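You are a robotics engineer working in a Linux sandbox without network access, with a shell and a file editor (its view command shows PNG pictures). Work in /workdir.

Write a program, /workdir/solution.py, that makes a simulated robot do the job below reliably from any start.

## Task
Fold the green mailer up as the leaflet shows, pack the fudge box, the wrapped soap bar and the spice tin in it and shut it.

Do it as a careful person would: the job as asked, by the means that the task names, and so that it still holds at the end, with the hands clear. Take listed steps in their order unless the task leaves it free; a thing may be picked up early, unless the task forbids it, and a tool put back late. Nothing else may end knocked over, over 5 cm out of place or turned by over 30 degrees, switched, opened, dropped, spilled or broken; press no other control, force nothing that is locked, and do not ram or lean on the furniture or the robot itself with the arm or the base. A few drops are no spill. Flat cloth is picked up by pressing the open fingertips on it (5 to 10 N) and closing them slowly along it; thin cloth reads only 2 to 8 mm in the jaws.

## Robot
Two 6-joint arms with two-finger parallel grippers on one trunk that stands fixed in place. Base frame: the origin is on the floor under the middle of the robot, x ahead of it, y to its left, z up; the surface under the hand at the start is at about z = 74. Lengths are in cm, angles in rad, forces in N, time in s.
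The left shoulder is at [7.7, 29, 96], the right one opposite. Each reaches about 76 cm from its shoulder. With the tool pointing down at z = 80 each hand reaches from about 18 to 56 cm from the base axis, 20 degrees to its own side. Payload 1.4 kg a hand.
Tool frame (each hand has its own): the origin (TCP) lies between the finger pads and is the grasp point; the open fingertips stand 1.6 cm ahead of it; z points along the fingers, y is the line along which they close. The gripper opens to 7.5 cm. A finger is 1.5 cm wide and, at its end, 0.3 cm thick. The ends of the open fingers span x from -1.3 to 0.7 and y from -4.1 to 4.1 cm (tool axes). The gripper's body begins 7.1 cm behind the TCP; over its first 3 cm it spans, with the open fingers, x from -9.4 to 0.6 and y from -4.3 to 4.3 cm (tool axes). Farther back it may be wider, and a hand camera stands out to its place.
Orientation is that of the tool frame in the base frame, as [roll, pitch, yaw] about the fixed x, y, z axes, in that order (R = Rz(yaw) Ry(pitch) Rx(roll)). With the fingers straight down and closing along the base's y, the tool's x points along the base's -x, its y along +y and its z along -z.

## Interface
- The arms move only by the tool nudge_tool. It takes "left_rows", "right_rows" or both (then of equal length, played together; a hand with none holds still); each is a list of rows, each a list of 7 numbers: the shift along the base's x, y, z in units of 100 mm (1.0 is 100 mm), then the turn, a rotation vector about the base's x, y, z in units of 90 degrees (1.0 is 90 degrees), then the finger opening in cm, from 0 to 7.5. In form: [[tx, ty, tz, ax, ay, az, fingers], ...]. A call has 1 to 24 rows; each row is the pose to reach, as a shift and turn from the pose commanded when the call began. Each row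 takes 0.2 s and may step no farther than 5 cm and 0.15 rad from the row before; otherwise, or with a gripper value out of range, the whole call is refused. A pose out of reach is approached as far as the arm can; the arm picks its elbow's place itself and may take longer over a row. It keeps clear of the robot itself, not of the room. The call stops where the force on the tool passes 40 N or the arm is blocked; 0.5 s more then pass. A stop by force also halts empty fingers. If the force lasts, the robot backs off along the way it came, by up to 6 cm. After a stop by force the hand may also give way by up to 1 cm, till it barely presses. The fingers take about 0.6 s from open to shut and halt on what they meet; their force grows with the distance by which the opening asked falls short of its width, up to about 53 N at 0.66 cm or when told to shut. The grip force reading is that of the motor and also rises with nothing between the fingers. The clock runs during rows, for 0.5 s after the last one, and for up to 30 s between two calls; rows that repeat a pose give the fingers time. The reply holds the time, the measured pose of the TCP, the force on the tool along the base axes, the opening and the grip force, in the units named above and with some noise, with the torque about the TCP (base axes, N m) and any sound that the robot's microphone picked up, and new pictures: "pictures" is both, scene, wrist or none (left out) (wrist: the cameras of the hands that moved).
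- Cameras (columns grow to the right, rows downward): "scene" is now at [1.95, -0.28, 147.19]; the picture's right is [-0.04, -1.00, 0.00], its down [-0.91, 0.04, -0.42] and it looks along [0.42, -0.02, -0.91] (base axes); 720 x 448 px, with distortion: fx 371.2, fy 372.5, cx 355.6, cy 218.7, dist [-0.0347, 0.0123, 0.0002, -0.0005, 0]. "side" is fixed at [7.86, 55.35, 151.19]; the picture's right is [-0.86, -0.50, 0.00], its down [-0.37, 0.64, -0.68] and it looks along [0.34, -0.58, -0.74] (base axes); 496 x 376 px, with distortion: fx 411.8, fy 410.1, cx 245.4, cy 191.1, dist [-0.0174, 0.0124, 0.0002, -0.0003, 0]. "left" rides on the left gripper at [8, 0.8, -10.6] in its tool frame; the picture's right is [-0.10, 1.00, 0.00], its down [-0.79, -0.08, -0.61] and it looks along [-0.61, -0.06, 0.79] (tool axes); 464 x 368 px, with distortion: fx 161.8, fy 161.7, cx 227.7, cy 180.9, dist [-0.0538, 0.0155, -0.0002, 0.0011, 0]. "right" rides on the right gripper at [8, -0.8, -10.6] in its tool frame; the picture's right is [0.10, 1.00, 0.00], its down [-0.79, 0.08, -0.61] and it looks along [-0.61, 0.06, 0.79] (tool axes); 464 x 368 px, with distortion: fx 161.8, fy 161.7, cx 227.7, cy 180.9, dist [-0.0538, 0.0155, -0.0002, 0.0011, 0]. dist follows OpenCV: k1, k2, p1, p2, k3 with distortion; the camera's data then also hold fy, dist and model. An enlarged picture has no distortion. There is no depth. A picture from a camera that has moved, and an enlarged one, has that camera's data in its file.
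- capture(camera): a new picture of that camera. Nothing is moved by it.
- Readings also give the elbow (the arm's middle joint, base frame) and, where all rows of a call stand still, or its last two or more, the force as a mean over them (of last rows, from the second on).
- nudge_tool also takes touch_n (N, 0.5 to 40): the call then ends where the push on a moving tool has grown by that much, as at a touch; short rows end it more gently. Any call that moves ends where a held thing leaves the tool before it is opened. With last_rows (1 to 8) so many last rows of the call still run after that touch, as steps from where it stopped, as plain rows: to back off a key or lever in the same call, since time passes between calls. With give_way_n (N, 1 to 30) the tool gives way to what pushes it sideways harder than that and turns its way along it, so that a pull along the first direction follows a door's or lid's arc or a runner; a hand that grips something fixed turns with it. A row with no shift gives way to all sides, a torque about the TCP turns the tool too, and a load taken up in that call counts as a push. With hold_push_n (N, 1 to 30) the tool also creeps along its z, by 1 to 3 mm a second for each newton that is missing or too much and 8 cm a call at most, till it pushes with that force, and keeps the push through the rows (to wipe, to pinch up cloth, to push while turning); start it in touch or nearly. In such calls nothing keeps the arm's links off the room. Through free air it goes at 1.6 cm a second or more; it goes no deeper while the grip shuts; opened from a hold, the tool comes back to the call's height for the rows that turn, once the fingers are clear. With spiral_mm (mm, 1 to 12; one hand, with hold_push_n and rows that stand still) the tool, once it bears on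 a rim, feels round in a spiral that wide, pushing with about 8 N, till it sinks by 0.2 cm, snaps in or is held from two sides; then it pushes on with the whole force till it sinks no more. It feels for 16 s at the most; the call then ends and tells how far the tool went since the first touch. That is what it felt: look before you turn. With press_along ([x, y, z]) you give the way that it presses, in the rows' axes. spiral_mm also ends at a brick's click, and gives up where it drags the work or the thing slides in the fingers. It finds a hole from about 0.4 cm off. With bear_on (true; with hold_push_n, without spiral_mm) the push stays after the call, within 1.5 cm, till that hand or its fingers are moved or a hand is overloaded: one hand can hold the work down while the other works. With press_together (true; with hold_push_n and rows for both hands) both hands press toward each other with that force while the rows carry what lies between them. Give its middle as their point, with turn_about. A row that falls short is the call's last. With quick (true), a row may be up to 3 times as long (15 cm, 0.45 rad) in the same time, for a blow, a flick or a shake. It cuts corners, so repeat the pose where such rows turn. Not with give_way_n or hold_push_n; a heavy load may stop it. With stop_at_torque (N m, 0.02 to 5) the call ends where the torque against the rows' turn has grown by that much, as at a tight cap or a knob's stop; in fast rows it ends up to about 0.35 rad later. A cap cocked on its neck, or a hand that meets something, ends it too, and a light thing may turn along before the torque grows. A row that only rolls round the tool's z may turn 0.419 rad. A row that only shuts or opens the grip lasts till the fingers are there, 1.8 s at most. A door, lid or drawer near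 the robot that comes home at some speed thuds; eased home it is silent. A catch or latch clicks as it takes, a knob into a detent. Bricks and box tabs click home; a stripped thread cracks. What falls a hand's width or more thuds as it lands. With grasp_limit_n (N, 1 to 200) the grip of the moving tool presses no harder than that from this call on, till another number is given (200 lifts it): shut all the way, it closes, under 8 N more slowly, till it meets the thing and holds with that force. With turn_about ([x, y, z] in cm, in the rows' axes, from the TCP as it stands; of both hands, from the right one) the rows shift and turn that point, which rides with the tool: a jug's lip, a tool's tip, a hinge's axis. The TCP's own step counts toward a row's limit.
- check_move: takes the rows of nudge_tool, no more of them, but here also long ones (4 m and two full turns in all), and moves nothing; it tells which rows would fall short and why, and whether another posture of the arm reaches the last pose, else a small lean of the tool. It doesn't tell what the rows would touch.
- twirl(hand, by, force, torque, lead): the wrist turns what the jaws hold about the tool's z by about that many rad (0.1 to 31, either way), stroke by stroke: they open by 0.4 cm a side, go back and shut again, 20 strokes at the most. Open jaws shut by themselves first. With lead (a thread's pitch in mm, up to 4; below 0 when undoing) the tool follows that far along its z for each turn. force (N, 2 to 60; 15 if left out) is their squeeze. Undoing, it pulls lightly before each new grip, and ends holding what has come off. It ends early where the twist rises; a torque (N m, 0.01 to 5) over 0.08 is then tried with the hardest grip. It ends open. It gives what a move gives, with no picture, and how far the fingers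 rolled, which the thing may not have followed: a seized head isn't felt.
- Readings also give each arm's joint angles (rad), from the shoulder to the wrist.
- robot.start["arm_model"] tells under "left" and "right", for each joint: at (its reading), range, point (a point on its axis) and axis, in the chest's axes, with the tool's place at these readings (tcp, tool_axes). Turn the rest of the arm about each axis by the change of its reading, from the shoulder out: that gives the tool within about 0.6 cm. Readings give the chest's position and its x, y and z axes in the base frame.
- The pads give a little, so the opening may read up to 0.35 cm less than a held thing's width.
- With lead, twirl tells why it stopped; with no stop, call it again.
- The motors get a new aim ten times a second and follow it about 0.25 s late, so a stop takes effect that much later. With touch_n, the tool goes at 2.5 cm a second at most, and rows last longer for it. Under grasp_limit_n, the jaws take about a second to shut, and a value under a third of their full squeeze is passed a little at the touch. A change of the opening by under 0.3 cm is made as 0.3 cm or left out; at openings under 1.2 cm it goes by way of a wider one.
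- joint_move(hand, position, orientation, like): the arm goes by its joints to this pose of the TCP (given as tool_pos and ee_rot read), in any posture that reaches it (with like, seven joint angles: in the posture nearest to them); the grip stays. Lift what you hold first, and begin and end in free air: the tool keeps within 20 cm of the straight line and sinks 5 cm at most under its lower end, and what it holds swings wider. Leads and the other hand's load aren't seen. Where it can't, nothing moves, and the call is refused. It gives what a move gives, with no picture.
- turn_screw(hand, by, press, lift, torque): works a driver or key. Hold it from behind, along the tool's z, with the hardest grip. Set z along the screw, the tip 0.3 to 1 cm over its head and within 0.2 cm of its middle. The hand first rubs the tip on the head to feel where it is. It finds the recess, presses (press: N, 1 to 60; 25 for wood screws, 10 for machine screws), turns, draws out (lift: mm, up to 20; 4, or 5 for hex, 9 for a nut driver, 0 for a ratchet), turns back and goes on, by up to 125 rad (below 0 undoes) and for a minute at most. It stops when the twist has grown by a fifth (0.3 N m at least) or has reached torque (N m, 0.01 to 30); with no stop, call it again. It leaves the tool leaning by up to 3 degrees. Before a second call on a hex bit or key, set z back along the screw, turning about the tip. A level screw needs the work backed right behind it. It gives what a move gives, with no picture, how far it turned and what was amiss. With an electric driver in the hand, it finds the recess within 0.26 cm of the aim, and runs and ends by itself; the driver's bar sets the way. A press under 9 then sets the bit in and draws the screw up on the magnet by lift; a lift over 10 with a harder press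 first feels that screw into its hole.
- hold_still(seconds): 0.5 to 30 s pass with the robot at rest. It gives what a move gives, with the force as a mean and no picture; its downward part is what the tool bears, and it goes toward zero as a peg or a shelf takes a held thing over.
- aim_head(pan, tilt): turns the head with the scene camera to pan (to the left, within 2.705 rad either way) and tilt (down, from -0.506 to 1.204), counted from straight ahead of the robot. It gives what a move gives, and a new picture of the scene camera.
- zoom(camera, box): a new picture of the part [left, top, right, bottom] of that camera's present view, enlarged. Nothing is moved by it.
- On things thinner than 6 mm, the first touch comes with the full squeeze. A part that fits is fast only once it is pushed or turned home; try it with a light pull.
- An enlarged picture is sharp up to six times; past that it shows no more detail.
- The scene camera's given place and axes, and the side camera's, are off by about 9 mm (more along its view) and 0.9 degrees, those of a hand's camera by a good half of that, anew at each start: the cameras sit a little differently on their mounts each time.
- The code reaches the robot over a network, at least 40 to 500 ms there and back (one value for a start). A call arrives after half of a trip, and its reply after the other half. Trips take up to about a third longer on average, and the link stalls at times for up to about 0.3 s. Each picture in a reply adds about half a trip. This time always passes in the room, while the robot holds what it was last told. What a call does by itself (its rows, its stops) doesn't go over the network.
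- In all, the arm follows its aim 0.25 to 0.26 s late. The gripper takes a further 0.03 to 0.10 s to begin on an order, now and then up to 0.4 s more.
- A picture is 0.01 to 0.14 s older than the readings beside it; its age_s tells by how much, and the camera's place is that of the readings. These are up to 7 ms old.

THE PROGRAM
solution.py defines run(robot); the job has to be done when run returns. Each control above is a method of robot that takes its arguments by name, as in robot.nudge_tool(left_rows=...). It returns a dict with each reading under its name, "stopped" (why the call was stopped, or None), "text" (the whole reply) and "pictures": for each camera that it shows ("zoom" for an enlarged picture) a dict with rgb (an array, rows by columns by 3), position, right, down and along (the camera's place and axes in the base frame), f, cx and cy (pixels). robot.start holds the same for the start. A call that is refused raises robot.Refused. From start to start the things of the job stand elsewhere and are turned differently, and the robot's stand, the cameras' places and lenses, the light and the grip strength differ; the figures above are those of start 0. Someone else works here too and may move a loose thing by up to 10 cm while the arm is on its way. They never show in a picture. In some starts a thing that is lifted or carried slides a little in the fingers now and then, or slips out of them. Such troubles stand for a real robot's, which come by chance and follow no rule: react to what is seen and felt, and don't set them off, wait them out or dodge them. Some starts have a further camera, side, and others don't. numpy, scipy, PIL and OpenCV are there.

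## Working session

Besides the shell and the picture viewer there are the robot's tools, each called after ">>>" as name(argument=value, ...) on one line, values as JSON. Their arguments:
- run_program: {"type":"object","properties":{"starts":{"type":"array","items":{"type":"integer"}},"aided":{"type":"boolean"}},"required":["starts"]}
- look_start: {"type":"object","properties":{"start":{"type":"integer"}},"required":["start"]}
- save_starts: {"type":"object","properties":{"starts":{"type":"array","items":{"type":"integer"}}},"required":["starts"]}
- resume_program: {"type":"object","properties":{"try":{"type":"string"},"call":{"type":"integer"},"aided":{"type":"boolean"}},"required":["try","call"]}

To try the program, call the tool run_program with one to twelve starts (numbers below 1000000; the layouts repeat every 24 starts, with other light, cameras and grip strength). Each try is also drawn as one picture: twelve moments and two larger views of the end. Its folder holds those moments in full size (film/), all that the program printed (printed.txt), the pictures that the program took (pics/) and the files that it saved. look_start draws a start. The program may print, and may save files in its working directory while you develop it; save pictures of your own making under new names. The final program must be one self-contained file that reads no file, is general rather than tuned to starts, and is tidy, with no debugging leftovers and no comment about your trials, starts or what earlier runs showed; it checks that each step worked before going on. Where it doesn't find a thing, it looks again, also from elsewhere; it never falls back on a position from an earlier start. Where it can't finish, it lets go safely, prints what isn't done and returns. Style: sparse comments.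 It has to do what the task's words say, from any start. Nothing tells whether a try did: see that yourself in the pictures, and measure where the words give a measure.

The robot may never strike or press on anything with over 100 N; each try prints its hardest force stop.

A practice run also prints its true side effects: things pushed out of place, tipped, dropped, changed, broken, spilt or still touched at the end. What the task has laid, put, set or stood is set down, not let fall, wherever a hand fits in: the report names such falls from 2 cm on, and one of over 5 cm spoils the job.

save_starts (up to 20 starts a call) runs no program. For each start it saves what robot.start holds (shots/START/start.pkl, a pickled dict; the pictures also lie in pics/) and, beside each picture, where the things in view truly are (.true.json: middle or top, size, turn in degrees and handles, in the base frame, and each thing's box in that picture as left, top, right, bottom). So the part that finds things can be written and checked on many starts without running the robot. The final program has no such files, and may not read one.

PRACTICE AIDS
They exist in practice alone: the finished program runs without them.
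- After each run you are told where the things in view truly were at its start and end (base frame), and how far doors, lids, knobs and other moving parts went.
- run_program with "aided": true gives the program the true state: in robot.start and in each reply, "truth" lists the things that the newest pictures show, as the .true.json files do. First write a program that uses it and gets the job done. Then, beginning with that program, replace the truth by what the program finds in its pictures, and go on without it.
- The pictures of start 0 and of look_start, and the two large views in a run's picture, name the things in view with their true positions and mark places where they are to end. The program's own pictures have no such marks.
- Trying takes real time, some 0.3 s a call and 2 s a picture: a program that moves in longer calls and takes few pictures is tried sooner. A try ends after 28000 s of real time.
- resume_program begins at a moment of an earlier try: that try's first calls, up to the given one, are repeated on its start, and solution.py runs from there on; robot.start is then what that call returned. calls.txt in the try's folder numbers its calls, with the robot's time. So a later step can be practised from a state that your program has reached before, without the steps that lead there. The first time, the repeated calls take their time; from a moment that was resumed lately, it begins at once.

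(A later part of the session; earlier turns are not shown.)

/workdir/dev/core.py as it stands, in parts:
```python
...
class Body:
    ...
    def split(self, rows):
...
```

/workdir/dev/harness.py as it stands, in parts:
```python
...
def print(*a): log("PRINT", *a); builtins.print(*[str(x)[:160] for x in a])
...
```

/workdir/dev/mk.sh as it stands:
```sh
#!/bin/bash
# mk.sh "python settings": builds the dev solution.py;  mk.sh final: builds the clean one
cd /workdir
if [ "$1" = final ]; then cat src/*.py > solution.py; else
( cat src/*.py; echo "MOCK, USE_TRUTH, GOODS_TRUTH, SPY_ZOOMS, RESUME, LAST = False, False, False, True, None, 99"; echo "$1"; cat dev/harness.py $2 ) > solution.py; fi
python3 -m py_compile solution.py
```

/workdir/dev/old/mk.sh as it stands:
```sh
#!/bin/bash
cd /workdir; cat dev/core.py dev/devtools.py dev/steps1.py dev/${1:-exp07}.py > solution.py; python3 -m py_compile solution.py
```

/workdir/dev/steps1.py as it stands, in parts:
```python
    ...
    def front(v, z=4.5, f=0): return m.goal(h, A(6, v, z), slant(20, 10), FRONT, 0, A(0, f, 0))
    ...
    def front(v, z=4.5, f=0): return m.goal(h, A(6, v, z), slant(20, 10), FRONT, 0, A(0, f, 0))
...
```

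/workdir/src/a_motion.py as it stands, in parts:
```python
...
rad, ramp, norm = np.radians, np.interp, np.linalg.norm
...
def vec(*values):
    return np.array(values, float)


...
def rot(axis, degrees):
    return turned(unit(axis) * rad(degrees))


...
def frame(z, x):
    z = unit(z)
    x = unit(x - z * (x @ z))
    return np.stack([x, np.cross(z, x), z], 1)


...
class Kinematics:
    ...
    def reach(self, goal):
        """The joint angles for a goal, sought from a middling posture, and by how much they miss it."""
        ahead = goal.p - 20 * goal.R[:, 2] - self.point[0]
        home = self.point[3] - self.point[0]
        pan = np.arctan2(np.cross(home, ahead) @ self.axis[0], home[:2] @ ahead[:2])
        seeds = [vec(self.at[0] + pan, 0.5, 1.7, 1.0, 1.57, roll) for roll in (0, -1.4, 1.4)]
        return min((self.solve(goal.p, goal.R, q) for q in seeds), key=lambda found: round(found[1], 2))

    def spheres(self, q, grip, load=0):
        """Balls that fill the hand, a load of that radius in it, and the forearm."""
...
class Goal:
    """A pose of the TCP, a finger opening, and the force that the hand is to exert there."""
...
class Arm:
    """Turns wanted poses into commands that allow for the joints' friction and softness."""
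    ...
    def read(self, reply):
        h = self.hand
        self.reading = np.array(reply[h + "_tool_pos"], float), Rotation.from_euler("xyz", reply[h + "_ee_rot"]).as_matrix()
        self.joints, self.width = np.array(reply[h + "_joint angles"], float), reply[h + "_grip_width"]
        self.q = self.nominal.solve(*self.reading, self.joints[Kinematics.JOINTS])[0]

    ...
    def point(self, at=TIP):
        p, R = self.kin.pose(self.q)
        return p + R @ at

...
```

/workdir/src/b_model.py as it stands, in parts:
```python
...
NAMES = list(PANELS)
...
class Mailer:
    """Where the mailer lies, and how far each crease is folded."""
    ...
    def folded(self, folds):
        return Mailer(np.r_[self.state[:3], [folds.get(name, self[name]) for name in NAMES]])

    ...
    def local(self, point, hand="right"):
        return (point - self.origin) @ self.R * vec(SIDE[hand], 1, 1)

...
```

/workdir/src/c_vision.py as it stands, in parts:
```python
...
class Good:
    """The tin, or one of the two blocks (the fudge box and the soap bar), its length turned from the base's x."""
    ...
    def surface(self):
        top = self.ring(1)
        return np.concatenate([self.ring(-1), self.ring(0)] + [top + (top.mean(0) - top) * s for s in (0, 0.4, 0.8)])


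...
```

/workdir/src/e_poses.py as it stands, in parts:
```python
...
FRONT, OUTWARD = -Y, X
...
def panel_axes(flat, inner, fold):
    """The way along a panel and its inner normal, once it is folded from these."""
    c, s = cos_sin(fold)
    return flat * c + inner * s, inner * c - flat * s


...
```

```bash
cd /workdir && d=$(ls -d runs/* | tail -1); echo $d; cut -c1-170 $d/log.txt | tail -n +14
```

```text
runs/086_start7
 [421] l[9.5 2.4 1.6] d[-0.1  1.   0.1] g1.5 | 
 [422] l[9.5 2.4 1.5] d[-0.   1.   0.2] g1.6 | 
 [423] l[9.5 2.5 1.5] d[0.  0.9 0.3] g1.7 | 
 [424] l[9.6 2.5 1.5] d[0.1 0.9 0.3] g1.9 | 
 [425] l[9.7 2.5 1.5] d[0.1 0.9 0.3] g2.1 | 
 [426] l[9.6 2.7 1.7] d[0.2 0.7 0.2] g2.3 | LI=105
  >>[427] stopped in row 7 (left hand): the held thing left the tool; the commanded pose is now the measured one
 [428] l[9.2 2.9 1.9] d[ 0.2  0.5 -0.2] g1.5 | LI=100
 [429] l[9.4 2.6 1.4] d[-0.   0.8  0.3] g1.5 | 
 [430] l[9.5 2.7 1.5] d[-0.   0.7  0.3] g1.5 | LI=107
 [431] l[9.7 2.7 1.5] d[-0.1  0.7  0.3] g1.5 | 
 [432] l[9.7 2.7 1.5] d[-0.   0.7  0.3] g1.6 | LT=69
 [433] l[9.7 2.8 1.5] d[0.  0.7 0.3] g1.8 | 
 [434] l[9.8 2.8 1.5] d[0.1 0.6 0.4] g1.9 | 
  >>[435] stopped in row 6 (left hand): the held thing left the tool; the commanded pose is now the measured one
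 [436] l[9.2 3.1 2. ] d[ 0.2  0.3 -0.3] g1.5 | LT=72 LI=101
 [437] l[9.5 2.7 1.4] d[-0.1  0.7  0.4] g1.5 | 
 [438] l[9.4 2.8 1.5] d[0.1 0.6 0.3] g1.6 | 
 [439] l[9.4 2.9 1.5] d[0.2 0.5 0.3] g1.7 | 
 [440] l[9.4 2.9 1.5] d[0.3 0.6 0.3] g1.8 | 
 [441] l[9.5 2.9 1.4] d[0.2 0.5 0.4] g2.1 | LI=103
 [442] l[9.6 2.9 1.5] d[0.3 0.5 0.4] g2.3 | 
  >>[443] stopped in row 4 (left hand): the held thing left the tool; the commanded pose is now the measured one
 [444] l[9.1 3.6 2.4] d[ 0.3 -0.2 -0.2] g1.6 | LI=107
 [446] l[23.5  2.1  8.4] d[-0.1 -0.   0.2] g4.5 | LO=51 LT=42 LI=73
 [447] | LFE=87 LBE=85
 [449] r[10.   2.1  1.7] d[ 0.2 -0.2  0.1] g3.0 | 
 [450] r[ 9.6 -3.8  8.2] d[-0.1 -0.   0.3] g3.0 | box(40.5,1.2,3)
LOOK[455] (40.5,1.2,3) front=88 back=88 LO=50 LT=42 LI=73 LFE=87 LBE=85 LW=-3 RO=90 RT=84 RI=95 RFE=90 RBE=90
== 13 roll_side ('left',) call 455 t 834
 [456] r[ 9.6 -4.   8.3] d[-0.1  0.2  0.2] g3.6 | 
 [457] r[9.1 3.2 2.3] d[ 0.4 -0.1 -0.5] g0.9 | box(41.1,1.7,4)
LOOK[460] (41.1,1.7,4) front=88 back=88 LO=50? LT=42? LI=73? LFE=87 LBE=85 LW=-3? RO=90 RT=85 RI=95 RFE=90? RBE=90
 [461] l[21.6  1.7  8.2] d[-0.2  0.4  0.4] g4.5 | 
 [462] l[19.5  1.4  5.5] d[-0.3  0.1  0.3] g4.5 | 
 [463] l[8.7 2.  4.6] d[-0.2  1.1  1. ] g4.5 | LO=79 LI=81 LBE=88
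 [464] l[8.  2.  3.2] d[0.  1.1 1. ] g4.5 | LO=85 LT=45 LI=92
 [465] l[8.7 1.5 1.5] d[-0.5  1.6  1.6] g3.8 | LO=88 LT=54 LI=102
 [466] l[9.  1.8 1.6] d[-0.2  1.3  0.8] g2.5 | LT=63
 [467] l[9.5 2.  1.6] d[-0.1  1.1  0.8] g1.3 | LT=70 LI=107
 [468] l[9.6 2.4 1.6] d[-0.2  1.   0.1] g1.4 | LFE=90
 [469] l[9.6 2.3 1.5] d[-0.2  1.1  0.2] g1.4 | 
 [470] l[9.7 2.3 1.4] d[-0.2  1.1  0.3] g1.4 | 
  >>[471] heard: click, click
 [471] l[9.7 2.6 1.5] d[-0.2  0.8  0.3] g1.5 | LT=94 LI=86
 [472] l[9.4 3.1 2.1] d[0.  0.3 0.2] g1.5 | 
 [473] l[9.3 3.  2.1] d[0.1 0.4 0.2] g3.0 r[9.9 2.1 1.6] d[0.2 0.2 0.2] g3.0 | box(41.3,1.5,3) RT=87 RI=93
 [474] l[ 9.5 -3.7  8.6] d[ 0.  -0.1 -0.1] g3.0 r[ 9.6 -3.7  8.5] d[-0.  -0.1  0. ] g3.0 | 
LOOK[478] (41.3,1.5,3) front=89 back=89 LO=90 LT=93 LI=86 LFE=90 LBE=90 LW=-3 RO=90 RT=87 RI=93 RFE=90 RBE=90
== 14 pack ('block', 5.4) call 478 t 880
   block [ 49.2 -32.8  75. ] turn 86 contrast 1.02 err [-0.1  0.4  0. ] 0
   block [ 35.  -34.3  75. ] turn 76 contrast 0.70 err [0.2 0.3 0. ] 0
   tin [45.  30.5 75. ] turn 0 contrast 0.57 err [-0. -0.  0.] 0
 [483] r[36.  -8.3  7.4] d[0.  0.2 0.2] g7.5 | 
 [484] r[35.9 -8.6  0.5] d[0.2 0.4 0.1] g7.5 | 
 [485] r[36.4 -7.7  0.6] d[-0.3 -0.5  0. ] g7.5 | 
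 [486] r[35.9 -8.4  0.5] d[0.1 0.2 0.1] g7.5 | 
 [488] r[35.8 -8.5  0.5] d[0.3 0.3 0.1] g4.5 | 
 [489] r[35.9 -8.3  6.5] d[0.2 0.2 0.1] g4.5 | fudge[35.5 -8.3  7. ]t0
 [491] r[ 3.7 -1.5  9.7] d[-0.1  0.4  0.2] g4.5 | fudge[ 3.4 -1.4 10.1]t13
 [492] r[ 3.  -0.5 10.4] d[ 0.6 -0.6 -0.4] g4.5 | fudge[ 2.8 -0.5 10.7]t11
 [493] r[ 3.9 -1.2  9.8] d[-0.3  0.1  0.1] g4.5 | fudge[ 3.5 -1.2 10.1]t13
 [494] r[ 5.3 -0.4  1.5] d[0.  0.2 0. ] g4.5 | fudge[ 5.  -0.4  1.8]t13
 [495] r[ 5.1 -0.   1.4] d[ 0.2 -0.2  0.1] g4.5 | 
 [496] r[ 5.1 -0.1  1.4] d[ 0.1 -0.2  0. ] g4.5 | 
 [497] r[ 5.4 -0.4  1.4] d[-0.2  0.2  0.1] g5.2 | 
 [498] r[ 3.9 -1.   9.7] d[-0.3 -0.1  0.3] g5.2 | fudge[ 5.2 -0.1  1.3]t0
LOOK[502] (41.4,1.5,3) front=89 back=89 LO=90 LT=93 LI=86 LFE=90 LBE=90 LW=-3 RO=90 RT=87 RI=93 RFE=90 RBE=90
== 15 pack ('block', -5.4) call 502 t 922
   block [ 49.5 -33.5  75. ] turn 85 contrast 1.03 err [ 0.2 -0.3  0. ] -1
   tin [44.9 30.6 75. ] turn 0 contrast 0.57 err [-0.1  0.   0. ] 0
 [506] r[34.9  6.6  7.6] d[-0.1 -0.1 -0. ] g7.5 | 
 [507] r[35.   6.4  0.7] d[-0.2  0.1 -0. ] g7.5 | 
 [508] r[34.7  6.   0.5] d[0.1 0.4 0.1] g7.5 | 
 [509] r[34.8  6.8  0.8] d[-0.  -0.4 -0.1] g7.5 | 
 [511] r[34.9  7.1  0.8] d[-0.1 -0.6 -0.1] g4.5 | soap[35.2  6.8  1. ]t0
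 [512] r[34.9  6.3  6.2] d[-0.1  0.2  0.5] g4.5 | soap[35.2  6.   6.3]t2
 [514] r[-3.4 -1.3  9.5] d[-0.2  0.3  0.5] g4.5 | soap[-3.3 -1.1  9.7]t10
 [515] r[-3.8 -0.9 10. ] d[ 0.2 -0.1 -0. ] g4.5 | soap[-3.8 -0.9 10.1]t11
 [516] r[-3.7 -0.9 10. ] d[ 0.1 -0.2 -0. ] g4.5 | 
 [517] r[-4.9 -0.3  1.6] d[-0.4  0.1 -0.1] g4.5 | soap[-4.7 -0.1  1.7]t10
 [518] r[-5.5 -0.1  1.6] d[ 0.3 -0.1 -0.1] g4.5 | soap[-5.3  0.1  1.8]t11
 [519] r[-5.4 -0.1  1.6] d[ 0.1 -0.1 -0.1] g4.5 | 
 [520] r[-5.2 -0.3  1.5] d[-0.  0.  0.] g5.2 | 
 [521] r[-3.7 -1.1  9.7] d[0.1 0.  0.3] g5.2 | 
LOOK[525] (41.4,1.5,3) front=89 back=89 LO=90 LT=93 LI=86 LFE=90 LBE=90 LW=-3 RO=90 RT=87 RI=93 RFE=90? RBE=90
== 16 pack ('tin', 0) call 525 t 965
   tin [44.9 30.6 75. ] turn 0 contrast 0.57 err [-0.1  0.   0. ] 0
 [528] l[28.7  4.6  7.5] d[0.1 0.6 0.2] g7.5 | 
 [529] l[28.6  4.5  0.3] d[0.2 0.7 0.4] g7.5 | 
 [530] l[28.9  5.5  0.7] d[-0.1 -0.3  0. ] g7.5 | 
 [531] l[28.8  5.   0.5] d[0.  0.2 0.2] g7.5 | 
 [533] l[28.7  5.   0.6] d[0.1 0.2 0.1] g4.8 | 
 [534] l[28.7  5.3  6.7] d[ 0.1 -0.1  0. ] g4.8 | spice[-28.7   5.4   7.1]t1
 [535] l[ 0.1 -0.9  9.3] d[-0.3  0.1  0.4] g4.8 | spice[-0.1 -1.2  9.6]t1
 [536] l[-0.3 -0.5  9.9] d[ 0.1 -0.3 -0.2] g4.8 | spice[ 0.3 -0.7 10.2]t2
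 [537] l[-0.3 -0.8  9.7] d[ 0.1  0.  -0. ] g4.8 | 
  >>[538] the left forearm leant on something, up to 8 N
 [538] l[-1.4  1.6  2.7] d[ 1.2 -1.6 -1.6] g4.9 | lid=-9 spice[1.4 1.5 3.2]t9
 [539] l[-0.8  0.7  1.7] d[ 0.6 -0.7 -0.6] g4.9 | spice[0.8 0.9 2.3]t30
 [540] l[-0.8  0.6  1.7] d[ 0.6 -0.6 -0.5] g4.8 | 
 [541] l[-0.1 -0.3  0.5] d[-0.1  0.3  0.6] g5.7 | spice[0.7 0.2 2.2]t27
 [542] l[ 0.3 -1.6  9.2] d[-0.5  0.8  0.4] g5.7 | lid=-1 spice[ 0.5 -0.8  1.3]t0
LOOK[546] (41.1,1.6,3) front=89 back=89 LO=90 LT=93 LI=86 LFE=90 LBE=90 LW=-3 RO=90 RT=86 RI=93 RFE=90 RBE=90?
== 17 bend_wings () call 546 t 1004
 [547] l[16.7  6.2 12.3] d[-0.3  0.   0.2] g6.0 r[16.6  6.  12.3] d[-0.2  0.   0.2] g6.0 | 
 [548] l[11.4  5.8 12.1] d[-0.   0.2  0.5] g6.0 r[11.2  5.7 12.1] d[0.2 0.2 0.4] g6.0 | 
 [549] l[11.4  6.  12.1] d[0.  0.  0.5] g0.2 r[11.2  5.9 12.1] d[0.2 0.  0.4] g0.2 | soap[-5.   0.1  1.3]t0
 [551] l[10.5  3.3 12.2] d[-0.2  0.4  0.4] g0.2 r[10.3  3.4 12.2] d[0.  0.4 0.4] g0.2 | box(40.4,1.7,3) LW=55 RW=53 fudge[ 5.2 -0.8  1.4]t0 spice[ 0.4 -1.3  1.3]t0
 [552] l[10.4  3.4 12.4] d[-0.1  0.3  0.2] g3.0 r[10.3  3.5 12.3] d[0.  0.2 0.3] g3.0 | LW=48 RW=50
 [553] l[14.  -1.1 12.7] d[0.1 0.2 0.1] g3.0 r[14.  -1.  12.7] d[0.  0.1 0.1] g3.0 | 
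LOOK[557] (40.3,1.7,3) front=89 back=89 LO=90 LT=93 LI=86 LFE=90 LBE=90 LW=48 RO=90 RT=86 RI=93 RFE=90? RBE=90? RW=50
== 18 bend_flap ('right',) call 557 t 1031
 [558] r[ 2.8  2.  24.3] d[0.2 0.  0.1] g6.0 | 
 [559] r[ 3.1  4.7 19.7] d[-0.1  0.2  0.1] g6.0 | 
 [560] r[ 3.  5. 20.] d[ 0.   0.3 -0.2] g0.2 | lid=4 flap=7
 [561] r[ 3.   3.7 17.6] d[0.  0.2 0.2] g0.2 | box(40.8,1.7,3) lid=1 flap=83
 [562] r[ 4.7 -1.2  8.3] d[-1.7  2.2  3.9] g7.0 | flap=70
 [563] r[ 2.9 -2.6 20.1] d[ 0.1 -0.2 -0. ] g7.0 | flap=62
LOOK[567] (40.8,1.6,3) front=89 back=90 flap=62 LO=90 LT=93 LI=86 LFE=90 LBE=90 LW=48 RO=90 RT=86 RI=93 RFE=90? RBE=90? RW=50
== 19 lower_lid () call 567 t 1056
 [568] l[18.1  5.5 14.8] d[-0.1 -0.5 -0.1] g4.5 r[18.2  5.4 14.8] d[-0.2 -0.3 -0. ] g4.5 | 
 [569] l[13.9  4.9 12.6] d[0.1 0.1 0.4] g4.5 r[13.8  4.8 12.6] d[0.2 0.2 0.5] g4.5 | 
 [570] l[14.1  5.2 13. ] d[-0.1 -0.2  0. ] g4.5 r[13.9  4.9 12.9] d[0.1 0.2 0.2] g4.5 | 
 [571] l[14.   4.7 13.2] d[-0.   0.4 -0.1] g4.5 r[13.9  5.1 12.9] d[ 0.1 -0.1  0.1] g4.5 | 
 [572] l[ 6.   4.7 13.1] d[-0.1  0.2 -0. ] g2.0 r[ 6.1  4.9 12.8] d[-0.2 -0.1  0.3] g2.1 | box(38.0,2.2,5) back=91 fudge[ 4.8 -2.6  1.3]t0 soap[-5.5 -2.7  1.3]t0 spice[ 0
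 [573] l[ 6.4 -1.3  7.4] d[-0.5  0.6  1.5] g2.0 r[ 6.5 -0.7  7.5] d[-0.6  0.   1.4] g2.1 | box(31.3,1.7,11) fudge[ 5.  -8.6  1.3]t0 soap[-5.6 -9.5  1.3]t0 spice[ 0.2 -9.7
 [574] l[ 6.5  0.9 11.2] d[0. 0. 0.] g3.8 r[ 6.3  0.9 11. ] d[ 0.2 -0.   0.2] g3.8 | 
 [575] l[18.1  1.6 11.6] d[-0.1 -0.1  0.1] g3.8 r[18.   1.8 11.7] d[ 0.  -0.3 -0.1] g3.8 | 
LOOK[579] (31.3,1.7,11) front=89 back=91 flap=62 LO=90 LT=93 LI=86 LFE=90 LBE=90 LW=47 RO=90 RT=86 RI=93 RFE=90 RBE=90? RW=49
== 19 lower_lid () call 579 t 1083
 [581] l[7.9 4.2 8.6] d[ 1.7 -8.  -0.1] g3.5 r[10.6  0.9  9.4] d[-1.  -4.7 -0.9] g3.5 | box(31.8,1.9,9) base=8 lid=-3 fudge[5.5 0.7 2. ]t8 soap[-5.   1.6  2. ]t8 spice[0.
 [582] l[8.1 7.6 6.6] d[ 1.4 -4.5 -4.1] g0.7 r[10.3  3.6  2.8] d[-0.8 -0.5 -0.3] g0.9 | box(35.9,1.6,7) base=0 RI=95 fudge[6.6 4.2 1.3]t0 soap[-3.9  5.6  1.3]t0 spice[1.7
 [583] l[ 4.5 16.1  6.6] d[ 1.1 -3.  -4.1] g0.7 r[13.7  9.8  2.8] d[-0.5 -0.2 -0.3] g0.9 | box(43.6,-0.3,-1) fudge[ 9.7 10.7  1.3]t0 soap[-0.5 13.5  1.3]t0 spice[ 5.  11.
 [584] l[ 4.3 15.9  6.4] d[ 1.2 -2.8 -3.9] g0.7 r[13.7  9.8  2.8] d[-0.4 -0.2 -0.3] g0.9 | 
 [585] l[ 4.4 16.   6.4] d[ 1.1 -2.8 -3.9] g0.7 r[13.5  9.7  2.8] d[-0.2 -0.2 -0.3] g0.9 | 
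 [586] l[7.6 5.8 7.8] d[-0.8  0.6  0.7] g3.5 r[12.   2.8  8.4] d[-0.1 -0.   0.1] g3.5 | box(42.2,0.1,3) LT=92 RT=84 fudge[ 8.5 10.1  1.3]t0 soap[-1.2 11.9  1.3]t0 spice[ 
LOOK[590] (42.2,0.1,3) front=89 back=89 flap=68 LO=90 LT=92 LI=88 LFE=90 LBE=90 LW=47 RO=90 RT=84 RI=96 RFE=90 RBE=90? RW=49
 [591] l[18.2  5.1 14.5] d[-0.2  0.1  0.3] g4.5 r[18.2  5.  14.5] d[-0.2  0.1  0.2] g4.5 | 
 [592] l[13.9  4.5 12.7] d[0.1 0.6 0.4] g4.5 r[13.8  4.6 12.3] d[0.2 0.5 0.8] g4.5 | 
 [593] l[14.   5.4 13. ] d[ 0.  -0.3  0.1] g4.5 r[13.9  5.2 13. ] d[ 0.1 -0.1  0.1] g4.5 | 
 [594] l[14.   4.8 13.1] d[ 0.   0.3 -0. ] g4.5 r[13.9  5.1 13.3] d[ 0.1  0.  -0.2] g4.5 | 
 [595] l[ 6.1  4.9 12.6] d[-0.2  0.1  0.5] g2.1 r[ 6.   5.1 13.1] d[-0.1 -0.1 -0. ] g2.1 | box(39.8,-0.6,2) lid=2 fudge[ 5.4 -2.2  1.3]t0 soap[-4.5 -1.8  1.3]t0 spice[ 0.
 [596] l[ 6.5 -0.8  7.5] d[-0.6  0.1  1.4] g2.1 r[ 6.3 -0.8  7.7] d[-0.4  0.1  1.2] g2.1 | box(32.9,-0.6,-2) fudge[ 5.2 -9.2  1.3]t0 soap[-4.9 -8.1  1.3]t0 spice[ 0.2 -9.
 [597] l[ 6.4  0.9 11.1] d[0.1 0.  0.1] g3.8 r[ 6.5  0.9 11. ] d[ 0.  -0.   0.1] g3.8 | 
 [598] l[18.   1.5 11.6] d[0.  0.  0.1] g3.8 r[18.   1.6 11.8] d[-0.  -0.1 -0.1] g3.8 | 
LOOK[602] (32.9,-0.6,-2) front=89 back=91 flap=68 LO=90 LT=92 LI=88 LFE=90 LBE=90 LW=47 RO=90 RT=83 RI=96 RFE=90? RBE=90? RW=49
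== 19 lower_lid () call 602 t 1135
 [604] l[10.3  0.9  8.4] d[-0.8 -4.7  0.1] g3.5 r[9.3 1.5 8.7] d[ 0.3 -5.3 -0.2] g3.5 | box(33.5,-0.0,-0) lid=-2 fudge[4.3 1.2 1.3]t0 soap[-5.9  1.2  1.3]t0 spice[-0.6  0
 [605] l[9.5 3.5 2.7] d[ 0.  -0.4 -0.3] g0.9 r[9.6 3.  2.5] d[-0.1  0.1  0. ] g0.9 | box(33.9,-0.6,-1) LI=89 LW=35 RW=40 fudge[4.9 1.6 1.3]t0 soap[-5.3  1.7  1.3]t0 spice
 [606] l[10.8 10.   2.7] d[-0.3 -0.2 -0.2] g0.9 r[ 8.5 10.2  2.5] d[0.  0.3 0. ] g0.9 | box(40.7,0.1,1) fudge[3.7 8.5 1.3]t0 soap[-6.4  8.3  1.3]t0 spice[-1.3  7.9  1.3]t
 [607] l[10.5  9.9  2.7] d[ 0.  -0.1 -0.2] g0.9 r[ 8.6 10.4  2.5] d[-0.   0.1  0. ] g0.9 | 
 [608] l[10.5 10.   2.7] d[ 0.  -0.2 -0.2] g0.9 | 
 [609] l[10.4  2.8  8.4] d[-0.1  0.1  0.1] g3.5 r[8.8 3.9 8.6] d[-0.  -0.3 -0.1] g3.5 | 
LOOK[613] (40.9,0.1,1) front=89 back=89 flap=70 LO=90 LT=90 LI=89 LFE=90 LBE=90 LW=36 RO=90 RT=82 RI=97 RFE=90 RBE=90? RW=38
 [614] l[18.   5.4 14.7] d[-0.  -0.2  0. ] g4.5 r[18.2  5.6 14.7] d[-0.2 -0.4  0.1] g4.5 | 
 [615] l[13.8  4.6 12.5] d[0.2 0.5 0.5] g4.5 r[14.   4.5 12.4] d[0.  0.6 0.7] g4.5 | 
 [616] l[13.8  5.3 13. ] d[ 0.2 -0.2  0.1] g4.5 r[13.9  5.4 13. ] d[ 0.1 -0.2  0. ] g4.5 | 
 [617] l[14.   5.  13.3] d[ 0.   0.2 -0.2] g4.5 r[13.9  5.2 13.2] d[ 0.1 -0.1 -0.2] g4.5 | 
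 [618] l[ 6.3  5.2 12.6] d[-0.4 -0.1  0.4] g2.1 r[ 6.4  5.3 12.5] d[-0.5 -0.3  0.6] g2.1 | box(41.3,-1.0,1) LW=23 RW=26 fudge[5.9 0.9 1.3]t0 soap[-3.8  1.1  1.3]t0 spice[
 [619] l[6.3 0.1 9.7] d[-0.4 -0.8 -0.8] g2.1 r[ 6.8  0.8 10.1] d[-0.9 -1.4 -1.2] g2.1 | box(40.3,-0.9,3) lid=45 LW=6 RT=96 RI=85 RW=9 fudge[ 5.8 -0.   1.3]t0 soap[-3.9 -0
 [620] l[ 6.5  1.  11.1] d[ 0.  -0.1  0.1] g3.8 r[ 6.3  0.9 11.2] d[ 0.2 -0.  -0. ] g3.8 | box(39.8,-0.4,3) lid=24 LW=21 RW=24 fudge[ 5.3 -0.5  1.3]t0 soap[-4.4 -0.5  1.3
 [621] l[18.   1.7 11.7] d[-0.  -0.2 -0. ] g3.8 r[18.   1.8 11.7] d[-0.  -0.3 -0.1] g3.8 | 
LOOK[625] (39.8,-0.4,2) front=89 back=91 lid=23 flap=69 LO=90 LT=92 LI=88 LFE=90 LBE=90 LW=21 RO=90 RT=95 RI=86 RFE=90 RBE=90? RW=24
== 19 lower_lid () call 625 t 1189
 [626] l[18.1  1.1 13.2] d[-0.1  0.4  0.4] g4.5 r[18.1  1.3 13.3] d[-0.1  0.2  0.4] g4.5 | 
 [627] l[13.8  1.5 12. ] d[0.2 0.7 0.2] g4.5 r[14.   1.7 12.1] d[-0.   0.5  0. ] g4.5 | 
 [628] l[14.   2.6 12.2] d[-0.  -0.4 -0. ] g4.5 r[14.1  2.7 12.2] d[-0.1 -0.5 -0.1] g4.5 | 
 [629] l[14.1  2.1 11.9] d[-0.1  0.1  0.2] g4.5 r[14.   2.1 12.1] d[0. 0. 0.] g4.5 | 
 [630] l[ 6.1  2.1 12.1] d[-0.2 -0.1  0. ] g2.1 r[ 5.9  2.1 12. ] d[-0.  -0.1  0.1] g2.1 | spice[-0.1  0.1  1.3]t0
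 [631] l[ 6.2 -0.6  8.5] d[-0.3 -0.1  0.3] g2.2 r[ 6.1 -0.6  8.6] d[-0.2 -0.1  0.3] g2.1 | box(39.2,-0.4,2) lid=57 LI=86 LW=-3 RW=-1 fudge[ 4.9 -0.1  1.3]t0
 [632] l[ 6.5  0.9 11.2] d[ 0.  -0.  -0.1] g3.8 r[ 6.4  0.9 11. ] d[0.1 0.  0.1] g3.8 | lid=28 LW=16 RW=18 spice[-0.  -0.5  1.3]t0
 [633] l[18.1  1.7 11.5] d[-0.1 -0.2  0.1] g3.8 r[18.   1.6 11.7] d[ 0.  -0.1 -0.1] g3.8 | 
LOOK[637] (39.1,-0.4,2) front=89 back=91 lid=28 flap=69 LO=90 LT=93 LI=86 LFE=90 LBE=90 LW=16 RO=90 RT=95 RI=85 RFE=90 RBE=90? RW=18
PRINT NOT FINISHED the lid isn't lowered
PRINT steps 13 13 14 15 16 17 18 19 19 19 19 t 1215
```

```bash
cd /workdir
dev/mk.sh "USE_TRUTH=True; RESUME=('081_start7',13); TILT=53; PV=-3.9; PLAN=[(7,1.5,0,0,9.4,200),(6.6,1.5,10,0,9.4,200)]+[(6.5,1.5,p,-a,9.4-a*0.05,16) for p,a in ((14,0),(14,4),(14,7),(14,10),(20,10),(26,10),(26,7),(26,4),(26,1),(10,6),(10,10),(18,10),(26,10),(26,5))]" dev/x1.py
```

```text
(no output)
```

>>> resume_program(try="081_start7", call=406, aided=true)

```text
start 7: the program ran to its end; ended at 771 s after 19 calls; force stops 0; side effects: gift box right side is still touched; gift box right inner is still touched; gift box left side is still touched; gift box left roll is still touched; picture: runs/087_start7/film.png
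truly, at the start (base frame, cm): green mailer middle [36.7, -3.3, 74.1], turned -53.0 degrees; fudge box middle [35.0, -34.4, 75.0], turned -104.0 degrees; green mailer inside top [37.0, -3.1, 74.3], turned -53.0 degrees; wrapped soap bar middle [49.4, -33.0, 75.0], turned -94.0 degrees; spice tin middle [44.8, 30.7, 75.0], turned -104.0 degrees; green mailer right front ear middle [37.0, -18.1, 74.1], turned to -0.0 degrees (shut 90.0, open 0.0); green mailer front wall middle [29.7, -8.5, 74.1], turned to 0.0 degrees (shut 90.0, open 0.0); green mailer right outer wall middle [44.4, -13.7, 74.1], turned to -0.0 degrees (shut 90.0, open 0.0); green mailer right wall top middle [46.4, -16.4, 74.1], turned to 0.0 degrees (shut 90.0, open 0.0); green mailer left outer wall middle [28.9, 7.0, 74.1], turned to -0.0 degrees (shut 90.0, open 0.0); green mailer left wall top middle [26.9, 9.7, 74.1], turned to 0.0 degrees (shut 90.0, open 0.0); green mailer right inner wall middle [48.4, -19.1, 74.1], turned to 0.0 degrees (shut 90.0, open 0.0); green mailer left front ear middle [22.6, 1.2, 74.1], turned to -0.0 degrees (shut 90.0, open 0.0); green mailer left inner wall middle [24.9, 12.4, 74.1], turned to 0.0 degrees (shut 90.0, open 0.0); green mailer left back ear middle [36.3, 11.4, 74.1], turned to 0.0 degrees (shut 90.0, open 0.0); green mailer back wall middle [43.6, 1.9, 74.1], turned to -0.0 degrees (shut 90.0, open 0.0)
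truly, at the end (base frame, cm): green mailer middle [40.3, 1.3, 74.1], turned -89.0 degrees; fudge box middle [35.0, -34.4, 75.0], turned -104.0 degrees; green mailer inside top [40.7, 1.3, 74.3], turned -89.0 degrees; wrapped soap bar middle [49.4, -33.0, 75.0], turned -94.0 degrees; spice tin middle [44.8, 30.7, 75.0], turned -104.0 degrees; green mailer left outer wall middle [40.0, 11.1, 77.2], turned to 89.7 degrees (shut 90.0, open 0.0); green mailer left inner wall middle [40.0, 10.4, 77.4], turned to 99.3 degrees (shut 90.0, open 0.0); green mailer right inner wall middle [40.5, -7.9, 77.3], turned to 96.1 degrees (shut 90.0, open 0.0); green mailer right outer wall middle [40.5, -8.6, 77.2], turned to 90.4 degrees (shut 90.0, open 0.0); green mailer right back ear middle [43.8, -8.2, 77.1], turned to 89.9 degrees (shut 90.0, open 0.0); green mailer left back ear middle [43.3, 10.8, 77.1], turned to 89.5 degrees (shut 90.0, open 0.0); green mailer right wall top middle [40.5, -8.2, 80.3], turned to 84.4 degrees (shut 90.0, open 0.0); green mailer left wall top middle [40.0, 10.8, 80.3], turned to 80.8 degrees (shut 90.0, open 0.0); green mailer left front ear middle [36.8, 10.7, 77.2], turned to 89.5 degrees (shut 90.0, open 0.0); green mailer right front ear middle [37.2, -8.3, 77.2], turned to 89.9 degrees (shut 90.0, open 0.0); green mailer right lid wing middle [46.7, -9.5, 85.8], turned to -1.0 degrees (shut 90.0, open 0.0)
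truly, parts that move: green mailer right front ear turns from 90 (shut) to 0 (open) degrees: -0 at the start, -0 to 89.9 on the way, 89.9 at the end; green mailer front wall turns from 90 (shut) to 0 (open) degrees: 0 at the start, 0 to 87.8 on the way, 87.8 at the end; green mailer right outer wall turns from 90 (shut) to 0 (open) degrees: -0 at the start, -0 to 90.4 on the way, 90.4 at the end; green mailer right wall top turns from 90 (shut) to 0 (open) degrees: 0 at the start, 0 to 84.7 on the way, 84.4 at the end; green mailer left outer wall turns from 90 (shut) to 0 (open) degrees: -0 at the start, -0 to 90.4 on the way, 89.7 at the end; green mailer left wall top turns from 90 (shut) to 0 (open) degrees: 0 at the start, 0 to 80.8 on the way, 80.8 at the end; green mailer right inner wall turns from 90 (shut) to 0 (open) degrees: 0 at the start, 0 to 96.1 on the way, 96.1 at the end; green mailer left front ear turns from 90 (shut) to 0 (open) degrees: -0 at the start, -0 to 90.3 on the way, 89.5 at the end
until here
steps 13 t 771
```

```bash
cd /workdir && d=$(ls -d runs/* | tail -1); echo $d; grep -h -E "FINE|>>|PRINT" $d/log.txt | cut -c1-200
```

```text
runs/087_start7
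  >>[418] stopped in row 2 (left hand): the held thing left the tool; the commanded pose is now the measured one
FINE (7, 1.5, 0, 0, 9.4, 200): O90.4 T50.9 I122.8 tab u8.61 z0.41 f87.7 b88.3 g1.36 F1.3 palm[ 9.4 -4.4  7.2] tip[9.3 2.9 2.4] roll1 fz7.2 
FINE (6.6, 1.5, 10, 0, 9.4, 200): O89.6 T70.0 I105.6 tab u8.72 z0.23 f87.7 b88.3 g1.36 F0.9 palm[ 9.3 -4.5  6.9] tip[9.3 2.9 2.2] roll1 fz18.9 
FINE (6.5, 1.5, 14, 0, 9.4, 16): O89.6 T70.6 I105.0 tab u8.71 z0.22 f87.7 b88.3 g1.36 F0.9 palm[ 9.3 -4.5  6.8] tip[9.3 2.9 2.2] roll1 fz24.3 
FINE (6.5, 1.5, 14, -4, 9.200000000000001, 16): O90.4 T68.9 I106.8 tab u8.73 z0.22 f87.7 b88.3 g1.50 F8.7 palm[ 9.  -4.4  6.8] tip[9.4 2.9 2.1] roll5 fz22.9 
  >>[425] heard: click, click
FINE (6.5, 1.5, 14, -7, 9.05, 16): O89.7 T80.8 I99.3 tab u9.18 z0.09 f87.7 b88.3 g1.52 F0.7 palm[ 8.9 -4.3  6.7] tip[9.5 3.  2. ] roll8 fz20.3 CLICK
PRINT until here
PRINT steps 13 t 771
```

```bash
cd /workdir && cat dev/mock.py | head -80; cat > /tmp/t.py <<'EOF'
import pickle,sys
exec(''.join(open('/workdir/src/'+f).read() for f in ('a_motion.py','b_model.py','c_vision.py','d_eyes.py','e_poses.py')))
np.set_printoptions(precision=1,suppress=True,linewidth=200)
st=pickle.load(open('/workdir/shots/7/start.pkl','rb'))
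arm=Arm('left',st); kin=arm.kin
folds={n:90 for n in NAMES if n.split()[-1] not in('wing','lid','flap','base')}
for x in (38,41,43):
  m=Mailer([x,1.5,3]).folded(folds); S=m.surface()
  for tilt,bear,v in ((30,0,0),(35,0,0),(40,0,0),(30,15,-0.6),(35,12,-0.6),(35,20,-0.6),(30,22,-0.8)):
    axes=m.R@rot(Z,bear)@frame(Z,-OUTWARD)
    g=Goal(m.point(vec(0,v,0.4))+axes@vec(0.6,0,2.1),axes@frame(panel_axes(-Z,-X,tilt)[0],X),4.9)
    q,miss=kin.reach(g); c,r=kin.spheres(q,4.9)
    d=np.array([norm(S-p,axis=1).min() for p in c])-r
    print(x,tilt,bear,v,'miss',round(miss,2),'hand',d[:-9].min().round(1),'fore',d[-9:],'wrist',m.local(c[-3]),m.local(c[-4]))
EOF
python3 /tmp/t.py
```

```text
"""Kinematic dry run: python3 dev/mock.py layouts... ; prints reach, keep-out and clearance troubles."""
import sys, glob, json, pickle, os, time
src = "".join(open(f).read() for f in sorted(glob.glob("/workdir/src/*.py")))
exec(src + "\nMOCK, USE_TRUTH, GOODS_TRUTH, SPY_ZOOMS, RESUME, LAST = True, True, True, False, None, 99\n" + open("/workdir/dev/harness.py").read())
os.chdir("/tmp")
class Mock:
    Refused = KeyError
    def __init__(s, n):
        s.start = pickle.load(open(f"/workdir/shots/{n}/start.pkl", "rb")); T = {}
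        for f in sorted(glob.glob(f"/workdir/shots/{n}/pics/*.true.json")):
            d = json.load(open(f))
            for t in (d if isinstance(d, list) else d.get("things", d)): T.setdefault(t["name"], t)
        s.start["truth"] = list(T.values()); s.arm = {h: Arm(h, s.start) for h in HANDS}; s.t = 0; s.bad = {}
    def flag(s, what, value):
        key = (s.spy.k if "k" in vars(s.spy) else 0, s.spy.step, what); s.bad[key] = max(s.bad.get(key, -99), value)
    def nudge_tool(s, left_rows=None, right_rows=None, **k):
        rows = {h: r for h, r in (("left", left_rows), ("right", right_rows)) if r}; base = {h: s.arm[h].sent for h in rows}; job = s.spy.job
        assert len({len(r) for r in rows.values()}) == 1
        free = job.m and sys._getframe(5).f_code.co_name == "go"
        room = Room(np.r_[job.things(), job.m.surface()] if free else job.clutter) if job.m else None
        for i in range(len(next(iter(rows.values())))):
            for h, r in rows.items():
                a, r = s.arm[h], r[i]; p, R = base[h][0] + vec(*r[:3]) * 10, turned(vec(*r[3:6]) * np.pi / 2) @ base[h][1]
                assert norm(p - a.sent[0]) < 5 and norm(rotvec(R @ a.sent[1].T)) < 0.15 and 0 <= r[6] <= 7.5
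                a.sent = p, R; a.q, miss = a.kin.solve(p, R, a.q); a.width = r[6]
                if miss > 1.5: s.flag(h + " cmd miss", miss)
                cam = p + R @ vec(8, 0, -11.7)
                if cam[0] < 19 and cam[2] < 93: s.flag(h + " keepout", 19 - cam[0])
                if room:
                    c, rr = a.kin.spheres(a.q, a.width); keep = slice(None) if free else c[:, 2] > 79; gap = (room.clearance(c) - rr)[keep].min()
                    if gap < 0.3: s.flag(h + (" route" if free else " clutter/body"), -gap)
            (c1, r1), (c2, r2) = (a.kin.spheres(a.q, a.width) for a in s.arm.values())
            gap = (norm(c1[:, None] - c2, axis=-1) - r1[:, None] - r2).min()
            if gap < 4.2: s.flag("arms gap", -gap)
            s.t += 0.2
        s.t += 0.9; out = dict(stopped=None, text="heard: click" if s.spy.step == "roll_side" else "", t=s.t)
        for h, a in s.arm.items():
            b = job.body.arm[h]; p, R = b.nominal.pose(b.want)
            w = a.width if a.width > 0.3 else 4.6 if s.spy.step == "pack" else 0.2
            out.update({h + "_tool_pos": p, h + "_ee_rot": Rotation.from_matrix(R).as_euler("xyz"), h + "_joint angles": np.insert(b.want, 2, 0), h + "_grip_width": w})
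        return out
    def aim_head(s, **k): return dict(text="", pictures=s.start["pictures"])
    capture = aim_head
    def joint_move(s, **k): raise KeyError()
_path = Arm.path
def path(a, goal, speed):
    out = _path(a, goal, speed); p, R = a.kin.pose(out[-1, :6]); miss = norm(np.r_[p - goal.p, 20 * rotvec(R @ goal.R.T)])
    if miss > 0.3: R0.flag(a.hand + " IK miss", miss)
    return out
Arm.path = path
Eyes.gauge_head = lambda e, blank: blank
Eyes.sight = lambda e, h, blank: []
Eyes.wrist = lambda e, h: None
Job.in_jaws = lambda *a: True
_spy = Spy.__init__
def spy(s, robot): _spy(s, robot); robot.spy = s; s.keep = set(s.fresh)
Spy.__init__ = spy
def truth(s, m): s.fresh = set(s.keep); s.derive(); s.fresh = set(); return m.at(*s.pose)
Spy.truth = truth
log = lambda *a: None
if os.environ.get("V"): log = builtins.print
for n in map(int, sys.argv[1:]):
    R0 = Mock(n); t0 = time.time(); builtins.print("layout", n); run(R0)
    for (k, step, what), v in R0.bad.items(): builtins.print(f"   {k} {step}: {what} {v:.1f}")
    builtins.print(f"   cpu {time.time() - t0:.0f}")
38 30 0 0 miss 0.0 hand 0.3 fore [28.2 23.2 18.3 13.4  8.6  4.1  1.  -1.4  1.4] wrist [-4.7  0.5 23.3] [-6.7 -2.  26. ]
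38 35 0 0 miss 0.0 hand 0.3 fore [28.6 23.6 18.7 13.8  9.   4.5  1.2 -1.4  1.5] wrist [-6.3  0.3 22.8] [-8.3 -2.3 25.4]
38 40 0 0 miss 0.0 hand 0.3 fore [28.8 23.8 18.9 14.   9.3  4.8  1.4 -1.4  1.4] wrist [-7.8  0.1 22.3] [-9.8 -2.6 24.7]
38 30 15 -0.6 miss 0.0 hand 0.3 fore [29.5 24.6 19.8 15.  10.4  6.3  3.3  0.7  2.9] wrist [-4.8 -1.8 23.3] [-7.1 -4.3 25.8]
38 35 12 -0.6 miss 0.0 hand 0.1 fore [29.9 25.  20.1 15.4 10.8  6.7  3.4  0.8  3. ] wrist [-6.4 -2.  22.8] [-8.7 -4.7 25.1]
38 35 20 -0.6 miss 0.0 hand -0.0 fore [30.4 25.5 20.7 16.  11.6  7.6  4.5  1.7  3.6] wrist [-6.3 -3.  22.8] [-8.7 -5.7 25. ]
38 30 22 -0.8 miss 0.0 hand -0.0 fore [30.  25.1 20.3 15.6 11.1  7.1  4.2  1.6  3.5] wrist [-4.7 -2.7 23.3] [-7.  -5.2 25.7]
41 30 0 0 miss 0.0 hand 0.3 fore [28.3 23.3 18.4 13.5  8.7  4.1  1.  -1.5  1.4] wrist [-4.7  0.5 23.2] [-6.6 -1.9 26.1]
41 35 0 0 miss 0.0 hand 0.3 fore [28.7 23.8 18.8 13.9  9.   4.4  1.1 -1.5  1.5] wrist [-6.3  0.4 22.8] [-8.1 -2.3 25.5]
41 40 0 0 miss 0.0 hand 0.3 fore [29.  24.  19.1 14.2  9.3  4.8  1.3 -1.5  1.4] wrist [-7.8  0.2 22.3] [-9.7 -2.6 24.8]
41 30 15 -0.6 miss 0.0 hand 0.3 fore [29.8 24.9 20.  15.2 10.6  6.3  3.2  0.6  2.9] wrist [-4.8 -1.7 23.3] [-6.9 -4.4 25.8]
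41 35 12 -0.6 miss 0.0 hand 0.1 fore [30.2 25.3 20.4 15.6 10.9  6.7  3.4  0.6  3. ] wrist [-6.4 -1.9 22.8] [-8.5 -4.7 25.2]
41 35 20 -0.6 miss 0.0 hand -0.0 fore [30.7 25.8 21.  16.3 11.8  7.7  4.4  1.6  3.6] wrist [-6.3 -3.  22.8] [-8.5 -5.8 25. ]
41 30 22 -0.8 miss 0.0 hand -0.0 fore [30.3 25.4 20.6 15.9 11.3  7.2  4.1  1.4  3.5] wrist [-4.7 -2.6 23.3] [-6.9 -5.3 25.7]
43 30 0 0 miss 0.0 hand 0.3 fore [28.3 23.4 18.4 13.5  8.7  4.1  0.9 -1.6  1.4] wrist [-4.7  0.6 23.2] [-6.5 -1.9 26.1]
43 35 0 0 miss 0.0 hand 0.3 fore [28.8 23.8 18.9 13.9  9.1  4.4  1.  -1.6  1.5] wrist [-6.3  0.4 22.8] [-8.  -2.2 25.5]
43 40 0 0 miss 0.0 hand 0.3 fore [29.1 24.2 19.2 14.2  9.4  4.7  1.2 -1.6  1.4] wrist [-7.8  0.3 22.2] [-9.5 -2.6 24.8]
43 30 15 -0.6 miss 0.0 hand 0.3 fore [30.  25.  20.2 15.3 10.7  6.3  3.2  0.5  2.9] wrist [-4.8 -1.7 23.3] [-6.8 -4.4 25.8]
43 35 12 -0.6 miss 0.0 hand 0.1 fore [30.4 25.4 20.5 15.7 11.   6.7  3.4  0.6  3. ] wrist [-6.4 -1.9 22.8] [-8.4 -4.7 25.2]
43 35 20 -0.6 miss 0.0 hand -0.0 fore [31.  26.1 21.2 16.5 11.9  7.7  4.4  1.6  3.6] wrist [-6.2 -3.  22.8] [-8.4 -5.8 25. ]
43 30 22 -0.8 miss 0.0 hand -0.0 fore [30.5 25.6 20.8 16.  11.4  7.2  4.1  1.4  3.5] wrist [-4.7 -2.6 23.3] [-6.8 -5.3 25.7]
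```

```bash
cd /workdir && cat > /tmp/t.py <<'EOF'
import pickle,sys,itertools
exec(''.join(open('/workdir/src/'+f).read() for f in ('a_motion.py','b_model.py','c_vision.py','d_eyes.py','e_poses.py')))
from scipy.spatial import cKDTree
np.set_printoptions(precision=1,suppress=True,linewidth=200)
st=pickle.load(open('/workdir/shots/7/start.pkl','rb'))
arm=Arm('left',st); kin=arm.kin
folds={n:90 for n in NAMES if n.split()[-1] not in('wing','lid','flap','base')}
m=Mailer([41,0,0]).folded(folds); S=m.surface(); L=m.local(S)
lid=cKDTree(S[L[:,1]>5.3]); front=cKDTree(S[(L[:,1]<-5.3)|((abs(L[:,0])>9)&(L[:,1]<5.3))]); B=cKDTree(np.concatenate([Good('block',m.point(vec(u,0.4,1.3)),0).surface() for u in(-5.4,5.4)]))
out=[]
for tilt,bear,fwd,v,off in itertools.product((22,30,38),(0,8,15,22),(0,3,6,9),(-0.6,-0.2,0.2,0.6),(0.3,)):
    axes=m.R@rot(X,fwd)@rot(Z,bear)@frame(Z,-OUTWARD)
    g=Goal(m.point(vec(0,v,0.4+2.5*np.sin(rad(fwd))))+axes@vec(off,0,2.1),axes@frame(panel_axes(-Z,-X,tilt)[0],X),5.5)
    q,miss=kin.reach(g); c,r=kin.spheres(q,5.5)
    a=lid.query(c)[0]-r; f=front.query(c)[0]-r; b=B.query(c)[0]-r
    out.append((min(a[:-9].min()+0.2,a[-9:].min()-0.8,f.min(),b.min()+0.2),tilt,bear,fwd,v,a[:-9].min(),a[-9:].min(),f.min(),b.min()))
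for o in sorted(out)[::-1][:12]: print(np.array(o))
EOF
python3 /tmp/t.py
```

```text
[ 0.5 22.   8.   9.   0.6  1.   1.4  0.5  1.4]
[ 0.5 22.   0.   9.   0.2  1.5  1.4  0.5  1.8]
[ 0.4 22.  15.   9.   0.6  0.6  1.8  0.4  1.1]
[ 0.4 22.  22.   9.   0.6  0.3  2.1  0.4  0.8]
[ 0.3 22.   8.   9.   0.2  1.4  1.8  0.3  1.4]
[ 0.3 22.  15.   6.   0.2  0.3  1.1  0.5  1.1]
[ 0.3 30.  15.   6.   0.6  0.4  1.3  0.3  1.2]
[ 0.3 22.  22.   6.  -0.2  0.4  1.8  0.3  0.9]
[ 0.3 22.   8.   6.  -0.2  1.1  1.2  0.3  1.4]
[ 0.3 22.  22.   3.  -0.6  0.1  1.2  0.3  0.8]
[ 0.3 30.   8.   6.   0.2  1.   1.1  0.3  1.5]
[ 0.2 30.   0.   9.   0.2  1.4  1.4  0.2  1.9]
```

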